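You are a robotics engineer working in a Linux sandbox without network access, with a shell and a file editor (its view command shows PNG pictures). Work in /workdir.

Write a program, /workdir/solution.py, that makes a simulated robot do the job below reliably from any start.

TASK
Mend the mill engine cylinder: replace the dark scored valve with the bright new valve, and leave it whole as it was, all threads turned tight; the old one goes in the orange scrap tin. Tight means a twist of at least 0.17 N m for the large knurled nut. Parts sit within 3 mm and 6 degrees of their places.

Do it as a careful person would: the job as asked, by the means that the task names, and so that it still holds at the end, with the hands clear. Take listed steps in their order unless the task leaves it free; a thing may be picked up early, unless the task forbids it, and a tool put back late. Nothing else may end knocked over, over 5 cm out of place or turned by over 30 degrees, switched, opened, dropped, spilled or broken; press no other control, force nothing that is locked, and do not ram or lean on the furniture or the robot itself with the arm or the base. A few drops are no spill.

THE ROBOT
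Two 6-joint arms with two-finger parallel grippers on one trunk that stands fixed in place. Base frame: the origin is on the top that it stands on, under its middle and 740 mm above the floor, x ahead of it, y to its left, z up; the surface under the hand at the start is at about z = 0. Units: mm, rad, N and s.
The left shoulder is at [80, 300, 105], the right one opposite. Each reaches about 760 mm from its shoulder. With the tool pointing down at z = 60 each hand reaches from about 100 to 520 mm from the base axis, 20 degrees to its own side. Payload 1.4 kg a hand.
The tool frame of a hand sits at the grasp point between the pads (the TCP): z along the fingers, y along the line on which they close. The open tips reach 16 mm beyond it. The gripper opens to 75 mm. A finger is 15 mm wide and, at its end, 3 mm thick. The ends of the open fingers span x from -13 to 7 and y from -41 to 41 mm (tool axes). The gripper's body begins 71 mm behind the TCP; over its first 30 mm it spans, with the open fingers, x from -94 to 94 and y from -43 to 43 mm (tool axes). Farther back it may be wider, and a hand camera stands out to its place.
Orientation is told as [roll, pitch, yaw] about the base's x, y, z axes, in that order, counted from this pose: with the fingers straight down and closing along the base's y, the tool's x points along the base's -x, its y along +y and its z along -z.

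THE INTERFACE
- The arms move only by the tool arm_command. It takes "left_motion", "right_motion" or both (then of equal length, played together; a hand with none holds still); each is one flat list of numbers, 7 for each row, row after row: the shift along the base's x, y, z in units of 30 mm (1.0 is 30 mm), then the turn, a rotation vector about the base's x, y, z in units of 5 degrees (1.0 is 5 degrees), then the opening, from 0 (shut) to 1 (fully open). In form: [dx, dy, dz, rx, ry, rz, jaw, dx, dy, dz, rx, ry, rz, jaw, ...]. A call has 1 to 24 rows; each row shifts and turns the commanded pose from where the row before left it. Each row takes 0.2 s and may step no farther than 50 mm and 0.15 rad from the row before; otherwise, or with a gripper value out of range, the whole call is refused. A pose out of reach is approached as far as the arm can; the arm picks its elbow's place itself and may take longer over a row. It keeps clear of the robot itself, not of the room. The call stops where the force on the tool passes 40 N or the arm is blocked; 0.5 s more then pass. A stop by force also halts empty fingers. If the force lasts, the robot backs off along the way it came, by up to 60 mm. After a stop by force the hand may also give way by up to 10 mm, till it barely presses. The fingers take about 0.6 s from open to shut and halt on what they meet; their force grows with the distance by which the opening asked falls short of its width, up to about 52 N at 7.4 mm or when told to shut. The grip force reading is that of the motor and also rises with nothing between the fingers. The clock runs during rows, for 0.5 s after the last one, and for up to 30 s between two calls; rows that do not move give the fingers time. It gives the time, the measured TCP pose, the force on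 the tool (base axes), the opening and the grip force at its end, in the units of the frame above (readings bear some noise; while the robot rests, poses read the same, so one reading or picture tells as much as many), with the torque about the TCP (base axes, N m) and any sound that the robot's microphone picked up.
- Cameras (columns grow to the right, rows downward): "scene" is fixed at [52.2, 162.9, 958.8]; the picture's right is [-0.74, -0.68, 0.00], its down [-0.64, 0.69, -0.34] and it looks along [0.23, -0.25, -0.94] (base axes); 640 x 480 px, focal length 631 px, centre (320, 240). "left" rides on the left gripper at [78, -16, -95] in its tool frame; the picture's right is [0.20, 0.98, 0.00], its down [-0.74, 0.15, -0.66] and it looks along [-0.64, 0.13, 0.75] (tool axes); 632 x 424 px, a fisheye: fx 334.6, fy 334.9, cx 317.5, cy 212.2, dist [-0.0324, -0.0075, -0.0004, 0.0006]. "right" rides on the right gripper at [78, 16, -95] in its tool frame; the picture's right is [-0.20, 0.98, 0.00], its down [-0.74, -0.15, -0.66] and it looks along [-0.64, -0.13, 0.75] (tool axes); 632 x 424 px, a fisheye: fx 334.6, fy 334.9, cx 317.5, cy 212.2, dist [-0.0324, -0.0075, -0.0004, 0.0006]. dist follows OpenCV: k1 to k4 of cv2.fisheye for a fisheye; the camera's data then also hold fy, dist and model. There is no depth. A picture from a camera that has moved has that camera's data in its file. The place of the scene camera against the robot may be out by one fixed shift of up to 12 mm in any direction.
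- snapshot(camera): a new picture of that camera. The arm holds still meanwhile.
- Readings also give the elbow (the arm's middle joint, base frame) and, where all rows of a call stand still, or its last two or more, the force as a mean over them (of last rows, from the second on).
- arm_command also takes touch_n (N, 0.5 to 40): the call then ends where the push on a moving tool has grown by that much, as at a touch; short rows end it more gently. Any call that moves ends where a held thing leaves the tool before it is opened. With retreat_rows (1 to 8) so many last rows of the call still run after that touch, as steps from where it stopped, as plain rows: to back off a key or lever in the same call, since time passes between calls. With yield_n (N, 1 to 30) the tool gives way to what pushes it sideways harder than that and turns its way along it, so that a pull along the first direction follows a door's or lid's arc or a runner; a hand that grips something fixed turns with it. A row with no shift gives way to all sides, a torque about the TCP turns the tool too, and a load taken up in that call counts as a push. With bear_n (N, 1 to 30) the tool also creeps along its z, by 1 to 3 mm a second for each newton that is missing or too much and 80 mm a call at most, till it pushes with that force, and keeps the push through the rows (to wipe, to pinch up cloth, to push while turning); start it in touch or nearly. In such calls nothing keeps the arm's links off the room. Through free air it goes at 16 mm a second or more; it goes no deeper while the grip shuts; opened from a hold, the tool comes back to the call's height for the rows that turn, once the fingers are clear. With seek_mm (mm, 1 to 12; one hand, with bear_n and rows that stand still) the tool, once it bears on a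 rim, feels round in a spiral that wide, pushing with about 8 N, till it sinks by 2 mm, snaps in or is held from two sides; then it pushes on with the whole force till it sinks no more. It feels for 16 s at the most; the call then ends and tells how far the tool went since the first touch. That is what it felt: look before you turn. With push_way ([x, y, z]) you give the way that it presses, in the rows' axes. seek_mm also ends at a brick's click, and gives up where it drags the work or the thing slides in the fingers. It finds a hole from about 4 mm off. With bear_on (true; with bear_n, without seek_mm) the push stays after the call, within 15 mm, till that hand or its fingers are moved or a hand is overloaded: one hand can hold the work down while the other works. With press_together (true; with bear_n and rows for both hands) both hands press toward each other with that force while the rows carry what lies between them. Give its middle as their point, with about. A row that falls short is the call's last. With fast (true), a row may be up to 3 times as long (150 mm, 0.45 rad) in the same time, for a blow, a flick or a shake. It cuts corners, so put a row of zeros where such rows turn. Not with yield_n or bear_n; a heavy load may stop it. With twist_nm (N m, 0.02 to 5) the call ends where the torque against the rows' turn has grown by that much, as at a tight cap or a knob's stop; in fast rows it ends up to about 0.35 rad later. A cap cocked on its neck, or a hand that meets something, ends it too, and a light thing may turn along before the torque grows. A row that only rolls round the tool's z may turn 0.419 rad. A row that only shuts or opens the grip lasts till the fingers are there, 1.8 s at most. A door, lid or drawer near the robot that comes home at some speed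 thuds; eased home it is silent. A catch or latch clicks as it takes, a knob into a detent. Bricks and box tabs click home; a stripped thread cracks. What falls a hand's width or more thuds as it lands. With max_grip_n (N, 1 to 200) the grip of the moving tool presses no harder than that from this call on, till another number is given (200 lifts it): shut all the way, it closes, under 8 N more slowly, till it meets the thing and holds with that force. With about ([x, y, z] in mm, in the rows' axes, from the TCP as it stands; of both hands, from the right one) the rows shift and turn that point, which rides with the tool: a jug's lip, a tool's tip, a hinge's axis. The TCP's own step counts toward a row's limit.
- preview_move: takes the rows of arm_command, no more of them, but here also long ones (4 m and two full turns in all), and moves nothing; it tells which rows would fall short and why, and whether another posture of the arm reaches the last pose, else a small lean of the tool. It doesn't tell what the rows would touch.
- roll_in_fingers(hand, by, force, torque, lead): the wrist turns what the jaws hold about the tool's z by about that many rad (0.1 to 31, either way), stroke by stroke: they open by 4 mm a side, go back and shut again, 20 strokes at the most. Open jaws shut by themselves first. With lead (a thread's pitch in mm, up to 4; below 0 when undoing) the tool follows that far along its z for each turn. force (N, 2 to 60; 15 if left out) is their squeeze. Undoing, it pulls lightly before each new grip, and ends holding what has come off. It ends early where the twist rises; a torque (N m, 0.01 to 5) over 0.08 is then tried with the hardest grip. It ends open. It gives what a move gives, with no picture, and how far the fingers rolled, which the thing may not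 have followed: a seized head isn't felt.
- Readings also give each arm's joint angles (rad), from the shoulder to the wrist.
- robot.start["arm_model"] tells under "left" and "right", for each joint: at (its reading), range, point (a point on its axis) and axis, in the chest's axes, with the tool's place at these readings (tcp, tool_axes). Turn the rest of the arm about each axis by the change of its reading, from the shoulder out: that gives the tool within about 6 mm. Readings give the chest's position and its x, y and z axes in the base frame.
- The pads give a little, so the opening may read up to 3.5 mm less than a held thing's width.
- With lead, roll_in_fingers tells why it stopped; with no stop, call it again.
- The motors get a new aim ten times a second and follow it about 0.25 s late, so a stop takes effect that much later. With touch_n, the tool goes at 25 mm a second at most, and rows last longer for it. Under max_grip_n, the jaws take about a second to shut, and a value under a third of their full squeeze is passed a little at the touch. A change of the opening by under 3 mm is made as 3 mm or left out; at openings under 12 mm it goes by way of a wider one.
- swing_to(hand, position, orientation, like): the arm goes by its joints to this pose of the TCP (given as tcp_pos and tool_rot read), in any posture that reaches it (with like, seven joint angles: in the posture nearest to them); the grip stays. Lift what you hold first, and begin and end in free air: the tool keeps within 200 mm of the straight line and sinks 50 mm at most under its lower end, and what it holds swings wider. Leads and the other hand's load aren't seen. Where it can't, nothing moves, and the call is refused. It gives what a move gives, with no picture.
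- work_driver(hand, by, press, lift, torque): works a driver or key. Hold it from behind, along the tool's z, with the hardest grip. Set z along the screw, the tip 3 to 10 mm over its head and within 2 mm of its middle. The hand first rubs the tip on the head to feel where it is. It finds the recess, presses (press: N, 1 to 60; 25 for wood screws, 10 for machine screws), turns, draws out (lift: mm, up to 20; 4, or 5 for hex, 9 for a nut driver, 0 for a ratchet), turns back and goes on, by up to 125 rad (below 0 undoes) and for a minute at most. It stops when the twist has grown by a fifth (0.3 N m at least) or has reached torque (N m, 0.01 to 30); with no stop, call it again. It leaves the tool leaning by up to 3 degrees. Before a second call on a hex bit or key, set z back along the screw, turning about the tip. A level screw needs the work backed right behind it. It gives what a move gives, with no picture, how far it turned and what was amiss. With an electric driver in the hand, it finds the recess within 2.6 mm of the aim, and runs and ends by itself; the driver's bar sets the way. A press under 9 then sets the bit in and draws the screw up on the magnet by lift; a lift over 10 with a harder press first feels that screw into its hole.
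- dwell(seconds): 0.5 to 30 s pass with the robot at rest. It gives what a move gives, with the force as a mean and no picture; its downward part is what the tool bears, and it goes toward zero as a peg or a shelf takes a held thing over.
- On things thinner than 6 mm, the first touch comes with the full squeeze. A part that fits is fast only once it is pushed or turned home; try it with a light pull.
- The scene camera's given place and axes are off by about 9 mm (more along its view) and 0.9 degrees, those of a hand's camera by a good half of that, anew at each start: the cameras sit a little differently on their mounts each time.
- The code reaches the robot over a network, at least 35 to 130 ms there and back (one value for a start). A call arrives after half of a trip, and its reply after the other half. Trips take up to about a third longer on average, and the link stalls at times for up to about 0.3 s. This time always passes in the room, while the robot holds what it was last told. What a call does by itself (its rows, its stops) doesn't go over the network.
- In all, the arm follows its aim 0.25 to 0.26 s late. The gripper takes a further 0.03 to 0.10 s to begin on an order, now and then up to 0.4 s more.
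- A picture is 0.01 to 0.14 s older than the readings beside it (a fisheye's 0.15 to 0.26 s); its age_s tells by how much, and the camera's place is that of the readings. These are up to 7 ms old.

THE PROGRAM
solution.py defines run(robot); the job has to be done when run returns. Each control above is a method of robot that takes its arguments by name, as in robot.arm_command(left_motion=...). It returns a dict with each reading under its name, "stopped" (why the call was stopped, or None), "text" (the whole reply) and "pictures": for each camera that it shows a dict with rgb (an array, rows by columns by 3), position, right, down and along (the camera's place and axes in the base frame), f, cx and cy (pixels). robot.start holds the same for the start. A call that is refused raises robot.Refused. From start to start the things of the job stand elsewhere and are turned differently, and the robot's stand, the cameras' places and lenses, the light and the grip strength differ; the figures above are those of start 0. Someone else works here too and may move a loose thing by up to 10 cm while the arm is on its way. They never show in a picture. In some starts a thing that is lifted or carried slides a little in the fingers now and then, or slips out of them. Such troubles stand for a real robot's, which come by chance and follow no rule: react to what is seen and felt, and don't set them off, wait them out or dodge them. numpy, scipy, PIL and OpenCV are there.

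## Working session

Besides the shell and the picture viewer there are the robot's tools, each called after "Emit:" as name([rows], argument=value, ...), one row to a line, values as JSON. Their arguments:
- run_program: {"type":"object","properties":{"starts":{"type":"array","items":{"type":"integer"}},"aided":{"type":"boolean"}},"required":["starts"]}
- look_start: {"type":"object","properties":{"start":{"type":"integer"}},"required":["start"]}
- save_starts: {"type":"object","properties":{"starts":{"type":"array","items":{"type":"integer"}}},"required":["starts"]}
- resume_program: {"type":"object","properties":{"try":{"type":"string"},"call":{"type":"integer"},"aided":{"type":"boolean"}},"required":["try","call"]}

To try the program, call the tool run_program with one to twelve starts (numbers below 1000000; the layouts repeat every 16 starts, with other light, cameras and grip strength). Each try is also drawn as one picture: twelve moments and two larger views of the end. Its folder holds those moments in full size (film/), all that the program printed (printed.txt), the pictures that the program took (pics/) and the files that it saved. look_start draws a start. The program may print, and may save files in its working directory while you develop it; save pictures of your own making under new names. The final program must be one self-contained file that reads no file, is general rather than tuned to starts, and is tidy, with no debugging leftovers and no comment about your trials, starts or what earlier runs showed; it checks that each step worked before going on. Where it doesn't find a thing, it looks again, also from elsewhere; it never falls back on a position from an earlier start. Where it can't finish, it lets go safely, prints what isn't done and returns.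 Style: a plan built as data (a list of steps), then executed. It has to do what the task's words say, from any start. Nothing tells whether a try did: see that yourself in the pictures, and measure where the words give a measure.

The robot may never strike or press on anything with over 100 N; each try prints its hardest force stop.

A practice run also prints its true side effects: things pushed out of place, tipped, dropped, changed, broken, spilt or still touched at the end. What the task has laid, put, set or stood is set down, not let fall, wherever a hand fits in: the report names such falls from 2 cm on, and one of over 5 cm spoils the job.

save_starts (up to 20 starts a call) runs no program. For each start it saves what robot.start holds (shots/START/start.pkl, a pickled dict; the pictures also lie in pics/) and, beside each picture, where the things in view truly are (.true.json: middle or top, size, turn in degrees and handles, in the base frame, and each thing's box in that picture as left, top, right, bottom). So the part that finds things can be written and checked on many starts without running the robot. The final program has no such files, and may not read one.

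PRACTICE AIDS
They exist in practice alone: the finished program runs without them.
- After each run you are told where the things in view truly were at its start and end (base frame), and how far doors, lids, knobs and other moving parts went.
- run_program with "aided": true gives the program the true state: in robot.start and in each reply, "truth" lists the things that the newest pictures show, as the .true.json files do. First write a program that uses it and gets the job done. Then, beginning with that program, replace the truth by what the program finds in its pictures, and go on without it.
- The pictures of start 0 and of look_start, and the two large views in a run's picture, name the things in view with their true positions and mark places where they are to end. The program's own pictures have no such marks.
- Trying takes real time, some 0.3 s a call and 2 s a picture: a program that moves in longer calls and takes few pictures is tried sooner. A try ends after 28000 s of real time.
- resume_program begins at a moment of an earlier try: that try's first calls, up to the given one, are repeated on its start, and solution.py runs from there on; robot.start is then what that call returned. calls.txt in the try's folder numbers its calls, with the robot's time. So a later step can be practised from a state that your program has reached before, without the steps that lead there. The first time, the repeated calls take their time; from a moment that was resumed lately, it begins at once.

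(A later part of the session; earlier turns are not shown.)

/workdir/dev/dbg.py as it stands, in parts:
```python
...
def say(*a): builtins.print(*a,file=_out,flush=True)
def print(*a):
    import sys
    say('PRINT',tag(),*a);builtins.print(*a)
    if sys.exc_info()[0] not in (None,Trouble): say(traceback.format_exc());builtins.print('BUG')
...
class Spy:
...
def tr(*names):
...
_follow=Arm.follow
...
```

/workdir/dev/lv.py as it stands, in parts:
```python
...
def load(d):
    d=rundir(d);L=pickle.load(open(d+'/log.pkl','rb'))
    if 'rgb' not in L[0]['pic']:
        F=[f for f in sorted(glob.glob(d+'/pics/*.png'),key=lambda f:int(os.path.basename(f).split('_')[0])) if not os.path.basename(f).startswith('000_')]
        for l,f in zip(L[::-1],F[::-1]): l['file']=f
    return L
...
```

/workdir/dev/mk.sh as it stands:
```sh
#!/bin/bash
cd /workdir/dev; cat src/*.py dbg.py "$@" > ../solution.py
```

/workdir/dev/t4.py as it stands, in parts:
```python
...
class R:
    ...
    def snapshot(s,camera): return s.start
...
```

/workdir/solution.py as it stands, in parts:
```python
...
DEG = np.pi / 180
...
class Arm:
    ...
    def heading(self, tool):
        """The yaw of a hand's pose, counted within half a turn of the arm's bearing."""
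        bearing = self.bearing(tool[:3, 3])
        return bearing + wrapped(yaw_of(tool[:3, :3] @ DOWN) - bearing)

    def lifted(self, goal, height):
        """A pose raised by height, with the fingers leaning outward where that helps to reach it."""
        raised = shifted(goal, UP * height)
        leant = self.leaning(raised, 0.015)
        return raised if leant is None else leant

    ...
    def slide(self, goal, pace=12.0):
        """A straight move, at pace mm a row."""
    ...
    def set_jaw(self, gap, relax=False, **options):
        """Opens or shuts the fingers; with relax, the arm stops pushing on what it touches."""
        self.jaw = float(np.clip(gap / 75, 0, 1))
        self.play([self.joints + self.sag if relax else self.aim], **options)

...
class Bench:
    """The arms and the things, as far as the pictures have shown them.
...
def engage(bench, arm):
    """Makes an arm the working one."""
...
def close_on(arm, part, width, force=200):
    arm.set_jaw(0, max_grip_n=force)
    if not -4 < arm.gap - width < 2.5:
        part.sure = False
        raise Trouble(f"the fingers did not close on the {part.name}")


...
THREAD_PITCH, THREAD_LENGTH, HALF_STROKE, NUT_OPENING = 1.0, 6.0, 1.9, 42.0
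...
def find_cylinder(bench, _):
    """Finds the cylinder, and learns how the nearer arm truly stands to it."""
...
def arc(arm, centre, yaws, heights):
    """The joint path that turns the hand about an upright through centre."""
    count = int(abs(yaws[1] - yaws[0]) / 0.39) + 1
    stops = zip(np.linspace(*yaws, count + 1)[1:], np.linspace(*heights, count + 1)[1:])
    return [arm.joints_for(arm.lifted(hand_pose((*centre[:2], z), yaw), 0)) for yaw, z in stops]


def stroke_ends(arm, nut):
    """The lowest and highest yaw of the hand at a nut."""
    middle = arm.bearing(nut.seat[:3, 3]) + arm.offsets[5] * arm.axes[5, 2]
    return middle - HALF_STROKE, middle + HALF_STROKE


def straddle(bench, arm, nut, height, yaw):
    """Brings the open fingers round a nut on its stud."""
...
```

View /tmp/valve.png

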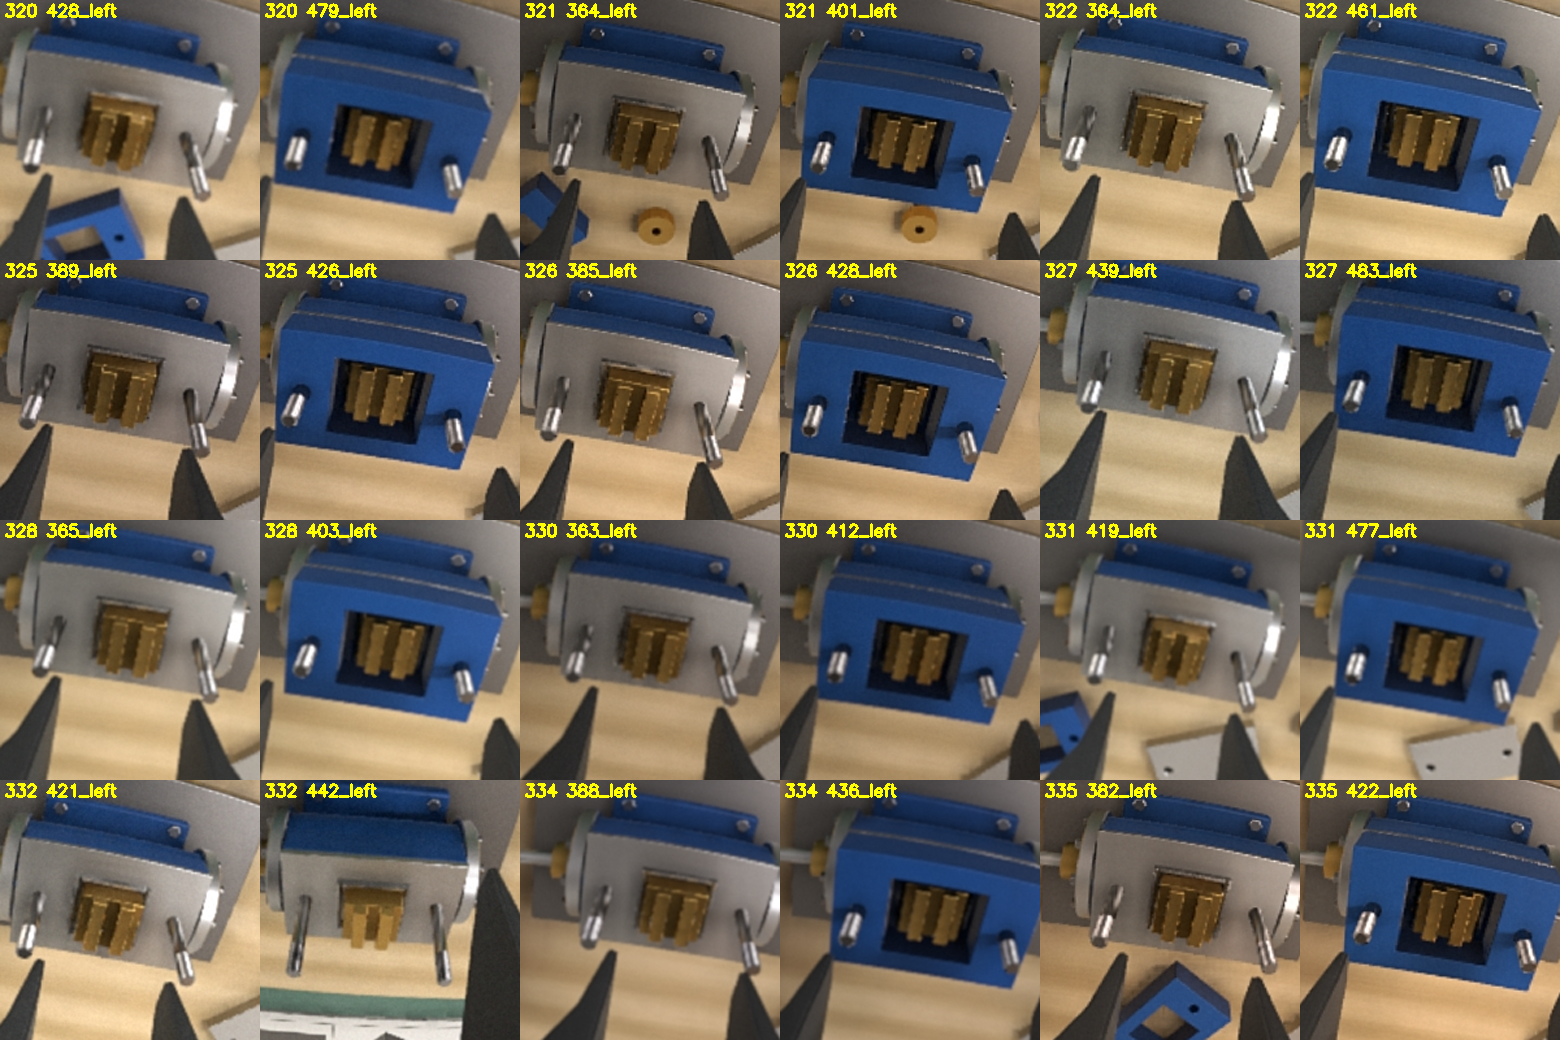

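```bash
cd /workdir/dev; cat res.py; cat dbg.py
```

```text
"""res.py RUN:STATESTEP[:STARTAT[:STOPAFTER[:python]]] ...: builds solution.py that resumes there; prints the call numbers."""
import sys,glob,pickle,zlib,base64,os,re
out={}
for spec in sys.argv[1:]:
    if spec.startswith('+'): continue
    run,step,start,stop,code=(spec.split(':',4)+['']*4)[:5]
    d=sorted(glob.glob('/workdir/runs/'+run+'*'))[0]
    k,S=next(s for s in pickle.load(open(d+'/states.pkl','rb')) if s[0]==int(step))
    t=float(re.search(r'^=== %s .* t=(\d+)'%step,open(d+'/log.txt').read(),re.M)[1])
    out[t]=(int(start or k),int(stop or 99),code,S);print(os.path.basename(d),'call',pickle.loads(S)['n'],t)
open('/tmp/res_extra.py','w').write('RESUME=%r\n'%base64.b64encode(zlib.compress(pickle.dumps(out))).decode()+'\n'.join(a[1:] for a in sys.argv[1:] if a.startswith('+'))+'\n')
os.system('/workdir/dev/mk.sh /tmp/res_extra.py')


import pickle, time, traceback, builtins, base64, zlib
np.set_printoptions(precision=1,suppress=True,linewidth=220)
LOG=[];STATES=[];_out=open('log.txt','w');_t0=time.time();RB=[None];RESUME=None;TMAX=1500;STOP_AFTER=99;START_AT=None
def say(*a): builtins.print(*a,file=_out,flush=True)
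def print(*a):
    import sys
    say('PRINT',tag(),*a);builtins.print(*a)
    if sys.exc_info()[0] not in (None,Trouble): say(traceback.format_exc());builtins.print('BUG')
def tag(): return '#%d t=%.0f'%(RB[0].n,RB[0].t)
def dump(): pickle.dump(LOG,open('log.pkl','wb'));pickle.dump(STATES,open('states.pkl','wb'));pickle.dump(CALLS,open('calls.pkl','wb'))
class Stop(BaseException): pass
class Spy:
    def __init__(s,robot,n=0): s.r=robot;s.start=robot.start;s.Refused=robot.Refused;s.n=n;s.truth=robot.start.get('truth');s.t=s.t0=robot.start.get('time_s',0);s.W=None;s.known={}
    def __getattr__(s,name):
        def call(**kw):
            if s.t-s.t0>TMAX: raise Stop()
            r=getattr(s.r,name)(**kw);s.n+=1;s.t=r.get('time_s',s.t)
            s.truth=r.get('truth')
            if name=='snapshot':
                LOG.append(dict(n=s.n,side=kw['camera'],pic={k:v for k,v in r['pictures'][kw['camera']].items() if k!='rgb'},truth=s.truth))
            extra=[l[:150] for l in r['text'].split('\n') if not l.startswith(('left_','right_','chest','time_s','taken','head pan','stops so far')) and 'joints allow' not in l and l.strip()]
            if extra or r['stopped']: say('   !#%d'%s.n,r['stopped'],extra)
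            return r
        return call
SHORT={'bright new valve':'new','blue valve chest':'chest','bright chest plate':'plate','large knurled nut':'nut','orange scrap tin':'tin','blue mill cylinder':'cyl','dark scored valve':'old'}
def tr(*names):
    R=RB[0];T=[t for t in (R.truth or []) if 'centre' in t]
    for t in T:
        if t['name']=='blue mill cylinder' and R.W is None: R.W=inverse(flat(*t['centre'][:2],0,t['yaw']*DEG))
    if R.W is None: return ''
    out=[]
    for t in T:
        k=SHORT.get(t['name'],'old' if 'valve' in t['name'] and ('dark' in t['name'] or 'scored' in t['name']) else None)
        if k and (not names or any(k in n for n in names)): out.append('%s%s/%.0f/%s'%(k,place(R.W,t['centre']).round().astype(int).tolist(),wrapped(t.get('yaw',0)*DEG+yaw_of(R.W))/DEG,t.get('tilt')))
    return 'TRUE '+' '.join(out).replace(', ',',')
def fr(f): return 'None' if f is None else '%s/%.1f/%.1f'%(f[:3,3].round(1),yaw_of(f)/DEG,np.arccos(np.clip(f[2,2],-1,1))/DEG)
def hand(A):
    T=A.tool;return '%s p%s z%s yaw%.0f F%s Tz%.2f gap%.1f/%.0f'%(A.side[0],T[:3,3],T[:2,2]/DEG,np.arctan2(-T[0,1],T[1,1])/DEG,A.force.round(),A.torque[2],A.gap,A.grip_force)
_take=Arm.take
def take(self,reply,*a,**k):
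    _take(self,reply,*a,**k);self.force=np.array(reply[self.side+'_ft_force'],float);self.grip_force=float(reply[self.side+'_gripper_force'])
Arm.take=take
_snap=Arm.snap
def snap(self):
    v=_snap(self)
    LOG[-1].update(tool=self.tool,mount=self.mount.copy(),gap=self.gap,joints=self.joints.copy(),offsets=self.offsets.copy(),root=self.root.copy())
    return v
Arm.snap=snap
_look=Bench.look
def look(self,arm,**k):
    b=arm.tool;v=_look(self,arm,**k)
    LOG[-1].update(before=b,tool=arm.tool,root=arm.root.copy(),held=arm.held and arm.held.name,grip=arm.grip,parts={k:(p.frame,p.fitted) for k,p in self.parts.items()},after=arm.offsets.copy())
    say('      look',tag(),arm.side[0],'%.2f'%v.agree,'at',arm.tool[:3,3],'moved',step_between(b,arm.tool)[:3],*(['held %.2f'%getattr(v,'held_agree',-1),arm.grip[:3,3],arm.grip[:2,2]/DEG] if arm.held else []))
    return v
Bench.look=look
def trace(name,fmt,indent='    '):
    f=globals()[name]
    def g(*a,**k):
        try: r=f(*a,**k)
        except Trouble as e:
            say(indent+name,tag(),'RAISED',e);raise
        say(indent+name,tag(),*fmt(r,*a,**k));return r
    g.__name__=name;globals()[name]=g
trace('close_on',lambda r,A,p,*a:(hand(A),tr(p.name)))
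trace('touch_down',lambda r,A,g,m:('%.1f'%r,hand(A),fr(A.tool@A.grip),tr(A.held.name)))
trace('rises_when_pulled',lambda r,A,z:(r,'%.1f'%(A.tool[2,3]-z),hand(A),tr('nut')))
trace('pull_tight',lambda r,B,A,n,h:(r,hand(A),tr('nut')))
trace('watch',lambda r,B,A,p,*a:(p.name,fr(r),tr(p.name)))
trace('inspect',lambda r,B,p,pos:(p.name,pos,r and r.side,fr(p.frame),tr(p.name)),'  ')
trace('work_out_pose',lambda r,B,v,p,pos:(len(v),fr(r[0]),'%.2f'%r[1],'sup %.0f'%r[2]))
trace('grasp',lambda r,B,A,p,g:(p.name,hand(A),tr(p.name)),'  ')
trace('put_down',lambda r,B,A,*a:(hand(A),tr()),'  ')
trace('let_go',lambda r,A,*a:(hand(A),))
trace('line_up',lambda r,B,A,g,*a:('miss',step_between(A.tool,g())*np.r_[1,1,1,[1/DEG]*3]))
trace('insert',lambda r,B,p,h:(p.name,tr(p.name)),'  ')
trace('relay',lambda r,B,p,h:(r,p.name,tr(p.name)),'  ')
trace('shove',lambda r,B,p:(p.name,tr(p.name)),'  ')
trace('calibrate_mount',lambda r,s,m:('%.2f'%r[1],step_between(m,r[0])*np.r_[1,1,1,[1/DEG]*3]))
_follow=Arm.follow
def follow(self,path,**o):
    r=_follow(self,path,**o)
    if o.get('fast') and self.jaw==0: say('    stroke',tag(),r,hand(self),tr('nut'))
    elif len(path)==1 and self.jaw==0 and not self.held: say('      tw %.2f'%self.torque[2],'%.1f'%(self.heading(self.tool)/DEG))
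    return r
Arm.follow=follow
CALLS=[]
_play=Arm.play
def play(self,path,**o):
    a,j,s=self.aim.copy(),self.joints.copy(),self.sag.copy();r=None
    try:
        r=_play(self,path,**o);return r
    finally: CALLS.append(dict(n=self.robot.n,side=self.side,aim0=a,j0=j,sag=s,path=np.array(path),aim=self.aim.copy(),j=self.joints.copy(),held=self.held and self.held.name,jaw=self.jaw,r=r,o=o,F=self.force,T=self.torque,by=[f.name for f in traceback.extract_stack(limit=8)]))
Arm.play=play
trace('seating_error',lambda r,B,A,p:('%.2f'%r,fr(p.frame),tr(p.name)))
def save_state(B):
    return dict(n=B.robot.n,state=B.state.copy(),doubt=B.doubt,main=B.main and B.main.side,clutter=list(B.clutter),W=B.robot.W,
        parts={k:{a:v for a,v in vars(p).items() if a in('frame','fitted','sure')} for k,p in B.parts.items()},
        arms=[{a:(v and v.name if a=='held' else v) for a,v in vars(A).items() if a!='robot'} for A in B.arms])
def load_state(robot,S):
    B=object.__new__(Bench);B.robot=robot;B.parts=make_parts();B.cylinder=cylinder_shape();B.clutter=S['clutter'];B.state=S['state'];B.doubt=S['doubt'];B.arms=[]
    for k,d in S['parts'].items(): vars(B.parts[k]).update(d)
    for d in S['arms']:
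        A=object.__new__(Arm);vars(A).update(d);A.robot=robot;A.held=B.parts.get(d['held']);vars(A).setdefault('barred',[]);vars(A).setdefault('balls',np.array([(x,y,-78,17) for x in (-78,-55,-32,-9) for y in (-45,-15,15,45)]+[(*(A.mount[:3,3]+(6,0,-6)),22),(40,0,-108,14),(-44,0,-120,40),(-44,0,-160,45)]));B.arms.append(A)
    B.main=next((A for A in B.arms if A.side==S['main']),None);robot.n=S['n'];robot.W=S['W']
    return B
_carry=carry_out
def carry_out(B,step,name,*a):
    k=next(i for i,p in enumerate(PLAN) if p[0] is step and p[1]==name)
    STATES.append((k,pickle.dumps(save_state(B))))
    say('=== %d'%k,step.__name__,name,tag(),'real %.0f'%(time.time()-_t0))
    ok=_carry(B,step,name,*a)
    say('--- %d'%k,ok,tag(),'cyl',B.state[12:14],'%.1f'%(B.state[14]/DEG),'off',(B.state[:12]*1e3).round().astype(int),tr());dump()
    if k>=STOP_AFTER: raise Stop()
    return ok
_run=run
def run(robot):
    RB[0]=R=Spy(robot);tr()
    try:
        if RESUME is None: _run(R)
        else:
            global STOP_AFTER
            D=pickle.loads(zlib.decompress(base64.b64decode(RESUME)));k,STOP_AFTER,code,S=D[min(D,key=lambda t:abs(t-R.t))];B=load_state(R,pickle.loads(S));P=B.parts;exec(code)
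            for step,name,_ in PLAN[k:]:
                if not carry_out(B,step,name): break
    except Stop: say('STOP')
    except Exception: say(traceback.format_exc());builtins.print(traceback.format_exc()[-300:])
    dump()
```

```bash
cd /workdir/dev; ls ../shots | head -3; cp ../solution.py old/final_031.py; python - <<'E'
import pickle,glob
S=pickle.load(open(sorted(glob.glob('/workdir/shots/*/start.pkl'))[0],'rb'))
open('/tmp/undo.py','w').write('MODEL=%r\n'%S['arm_model']+'''
def run(robot):
    RB[0]=R=Spy(robot);tr()
    R.start=dict(robot.start);R.start.setdefault('arm_model',MODEL)
    R.start['pictures']={c:robot.snapshot(camera=c)['pictures'][c] for c in ('left','right')}
    try:
        B=Bench(R);find_cylinder(B,None);A=B.main;engage(B,A)
        for name in ('rear nut','front nut'):
            nut=B.parts[name];low,high=stroke_ends(A,nut);h=nut.seat[2,3]+nut.grip_depth;yaw=(low+high)/2-0.6
            straddle(B,A,nut,h,yaw);close_on(A,nut,2*nut.radius)
            for k in range(45):
                _follow(A,arc(A,nut.seat[:3,3],(yaw,yaw+0.03),(h,h)));yaw+=0.03
                say('UNDO',name,k,'hand %.1f'%(A.heading(A.tool)/DEG),'Tz %.2f'%A.torque[2],[(t['centre'][1],t['centre'][2],t['yaw']) for t in R.truth if 'nut' in t['name'] and 'centre' in t])
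            A.set_jaw(NUT_OPENING,relax=True);A.slide(A.lifted(A.tool,25),6)
    except Exception: say(traceback.format_exc());builtins.print(traceback.format_exc()[-300:])
''')
E
./mk.sh /tmp/undo.py; tail -3 ../runs/031_start335/calls.txt; tail -1 ../runs/031_start326/calls.txt; tail -1 ../runs/031_start334/calls.txt
```

```text
0
1
10
743 857.5 s arm_command
744 857.5 s snapshot
745 864.0 s arm_command
750 918.8 s arm_command
745 880.0 s arm_command
```

Emit:
resume_program(try="031_start335", call=745, aided=true)

```text
start 335: the program ran to its end; ended at 983 s after 129 calls; force stops 0; side effects: none; picture: runs/032_start335/film.png
truly, at the start (base frame, mm): bright new valve middle [129.0, 16.0, 9.0], turned -61.0 degrees; blue valve chest middle [240.0, 175.0, 92.0], turned -90.0 degrees; bright chest plate middle [240.0, 175.0, 107.0], turned -90.0 degrees; large knurled nut middle [240.0, 204.0, 118.0], turned -90.0 degrees; large knurled nut middle [240.0, 146.0, 118.0], turned -90.0 degrees; orange scrap tin top [315.0, -25.0, 16.0], turned -90.0 degrees; valve leaflet middle [554.0, 300.0, 133.0], turned -88.0 degrees; valve repair board middle [295.0, 175.0, 6.0], turned -90.0 degrees; blue mill cylinder middle [240.0, 175.0, 68.0], turned -90.0 degrees; orange scrap tin middle [315.0, -25.0, 23.0], turned -90.0 degrees; yellow duster middle [279.0, 656.0, 13.0], its own corners [[166.0, 580.0, 1.0], [383.0, 586.0, 1.0], [379.0, 741.0, 1.0], [178.0, 740.0, 1.0]], 40% lying open
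truly, at the end (base frame, mm): blue valve chest middle [240.0, 175.0, 92.0], turned -90.0 degrees; bright chest plate middle [240.0, 175.0, 107.0], turned -90.0 degrees; large knurled nut middle [240.0, 204.0, 119.0], turned -3.0 degrees; large knurled nut middle [240.0, 146.0, 119.0], turned -30.0 degrees; dark scored valve middle [318.0, -28.0, 25.0], turned -50.0 degrees; orange scrap tin top [315.0, -25.0, 16.0], turned -90.0 degrees; blue mill cylinder middle [240.0, 175.0, 68.0], turned -90.0 degrees; valve repair board middle [295.0, 175.0, 6.0], turned -90.0 degrees; orange scrap tin middle [315.0, -25.0, 23.0], turned -90.0 degrees; valve leaflet middle [554.0, 300.0, 133.0], turned -88.0 degrees
```

```bash
cd /workdir; cp dev/old/final_031.py solution.py; grep UNDO runs/032_start335/log.txt | cut -c6-120 | awk 'NR<=26 || (NR>45 && NR<=71)'
```

```text
rear nut 0 hand 31.5 Tz -0.13 [(204.0, 118.0, -78.0), (146.0, 118.0, -108.0)]
rear nut 1 hand 32.2 Tz -0.29 [(204.0, 118.0, -78.0), (146.0, 118.0, -108.0)]
rear nut 2 hand 34.0 Tz -0.29 [(204.0, 118.0, -76.0), (146.0, 118.0, -108.0)]
rear nut 3 hand 35.8 Tz -0.37 [(204.0, 118.0, -75.0), (146.0, 118.0, -108.0)]
rear nut 4 hand 38.1 Tz -0.31 [(204.0, 118.0, -73.0), (146.0, 118.0, -108.0)]
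rear nut 5 hand 40.0 Tz -0.30 [(204.0, 118.0, -71.0), (146.0, 118.0, -108.0)]
rear nut 6 hand 42.4 Tz -0.25 [(204.0, 118.0, -69.0), (146.0, 118.0, -108.0)]
rear nut 7 hand 44.4 Tz -0.21 [(204.0, 118.0, -67.0), (146.0, 118.0, -108.0)]
rear nut 8 hand 46.3 Tz -0.23 [(204.0, 118.0, -65.0), (146.0, 118.0, -108.0)]
rear nut 9 hand 48.4 Tz -0.17 [(204.0, 118.0, -63.0), (146.0, 118.0, -108.0)]
rear nut 10 hand 50.2 Tz -0.11 [(204.0, 118.0, -61.0), (146.0, 118.0, -108.0)]
rear nut 11 hand 52.1 Tz -0.09 [(204.0, 118.0, -60.0), (146.0, 118.0, -108.0)]
rear nut 12 hand 53.3 Tz -0.10 [(204.0, 118.0, -58.0), (146.0, 118.0, -108.0)]
rear nut 13 hand 55.7 Tz -0.10 [(204.0, 118.0, -56.0), (146.0, 118.0, -108.0)]
rear nut 14 hand 57.6 Tz -0.05 [(204.0, 118.0, -54.0), (146.0, 118.0, -108.0)]
rear nut 15 hand 58.8 Tz -0.10 [(204.0, 118.0, -53.0), (146.0, 118.0, -108.0)]
rear nut 16 hand 61.0 Tz -0.05 [(204.0, 118.0, -51.0), (146.0, 118.0, -108.0)]
rear nut 17 hand 62.6 Tz -0.04 [(204.0, 118.0, -49.0), (146.0, 118.0, -108.0)]
rear nut 18 hand 64.5 Tz -0.04 [(204.0, 119.0, -47.0), (146.0, 118.0, -108.0)]
rear nut 19 hand 65.8 Tz -0.05 [(204.0, 119.0, -46.0), (146.0, 118.0, -108.0)]
rear nut 20 hand 68.0 Tz -0.05 [(204.0, 119.0, -44.0), (146.0, 118.0, -108.0)]
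rear nut 21 hand 69.4 Tz 0.00 [(204.0, 119.0, -42.0), (146.0, 118.0, -108.0)]
rear nut 22 hand 71.6 Tz -0.04 [(204.0, 119.0, -40.0), (146.0, 118.0, -108.0)]
rear nut 23 hand 73.2 Tz -0.03 [(204.0, 119.0, -38.0), (146.0, 118.0, -108.0)]
rear nut 24 hand 74.1 Tz -0.06 [(204.0, 119.0, -37.0), (146.0, 118.0, -108.0)]
rear nut 25 hand 76.4 Tz -0.06 [(204.0, 119.0, -35.0), (146.0, 118.0, -108.0)]
front nut 0 hand 19.1 Tz -0.22 [(204.0, 119.0, -3.0), (146.0, 118.0, -108.0)]
front nut 1 hand 20.0 Tz -0.30 [(204.0, 119.0, -3.0), (146.0, 118.0, -107.0)]
front nut 2 hand 21.3 Tz -0.37 [(204.0, 119.0, -3.0), (146.0, 118.0, -106.0)]
front nut 3 hand 23.2 Tz -0.32 [(204.0, 119.0, -3.0), (146.0, 118.0, -104.0)]
front nut 4 hand 25.7 Tz -0.27 [(204.0, 119.0, -3.0), (146.0, 118.0, -102.0)]
front nut 5 hand 27.3 Tz -0.32 [(204.0, 119.0, -3.0), (146.0, 118.0, -100.0)]
front nut 6 hand 29.2 Tz -0.32 [(204.0, 119.0, -3.0), (146.0, 118.0, -99.0)]
front nut 7 hand 31.4 Tz -0.22 [(204.0, 119.0, -3.0), (146.0, 118.0, -96.0)]
front nut 8 hand 33.4 Tz -0.25 [(204.0, 119.0, -3.0), (146.0, 118.0, -95.0)]
front nut 9 hand 35.1 Tz -0.15 [(204.0, 119.0, -3.0), (146.0, 118.0, -93.0)]
front nut 10 hand 37.3 Tz -0.16 [(204.0, 119.0, -3.0), (146.0, 118.0, -91.0)]
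front nut 11 hand 38.9 Tz -0.14 [(204.0, 119.0, -3.0), (146.0, 118.0, -89.0)]
front nut 12 hand 40.8 Tz -0.18 [(204.0, 119.0, -3.0), (146.0, 118.0, -87.0)]
front nut 13 hand 42.9 Tz -0.12 [(204.0, 119.0, -3.0), (146.0, 118.0, -85.0)]
front nut 14 hand 44.4 Tz -0.09 [(204.0, 119.0, -3.0), (146.0, 118.0, -83.0)]
front nut 15 hand 46.5 Tz -0.09 [(204.0, 119.0, -3.0), (146.0, 118.0, -81.0)]
front nut 16 hand 48.6 Tz -0.08 [(204.0, 119.0, -3.0), (146.0, 118.0, -79.0)]
front nut 17 hand 49.9 Tz -0.08 [(204.0, 119.0, -3.0), (146.0, 119.0, -78.0)]
front nut 18 hand 51.9 Tz -0.04 [(204.0, 119.0, -3.0), (146.0, 119.0, -76.0)]
front nut 19 hand 53.6 Tz -0.05 [(204.0, 119.0, -3.0), (146.0, 119.0, -74.0)]
front nut 20 hand 55.2 Tz -0.03 [(204.0, 119.0, -3.0), (146.0, 119.0, -72.0)]
front nut 21 hand 57.1 Tz -0.06 [(204.0, 119.0, -3.0), (146.0, 119.0, -71.0)]
front nut 22 hand 59.0 Tz -0.05 [(204.0, 119.0, -3.0), (146.0, 119.0, -69.0)]
front nut 23 hand 59.9 Tz -0.02 [(204.0, 119.0, -3.0), (146.0, 119.0, -68.0)]
front nut 24 hand 61.8 Tz -0.01 [(204.0, 119.0, -3.0), (146.0, 119.0, -66.0)]
front nut 25 hand 63.7 Tz -0.07 [(204.0, 119.0, -3.0), (146.0, 119.0, -64.0)]
```

```bash
cd /workdir; md5sum solution.py; cat dev/src/*.py | md5sum
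```

```text
0c80afca3576413487d6d2a988b3ccdc  solution.py
0c80afca3576413487d6d2a988b3ccdc  -
```

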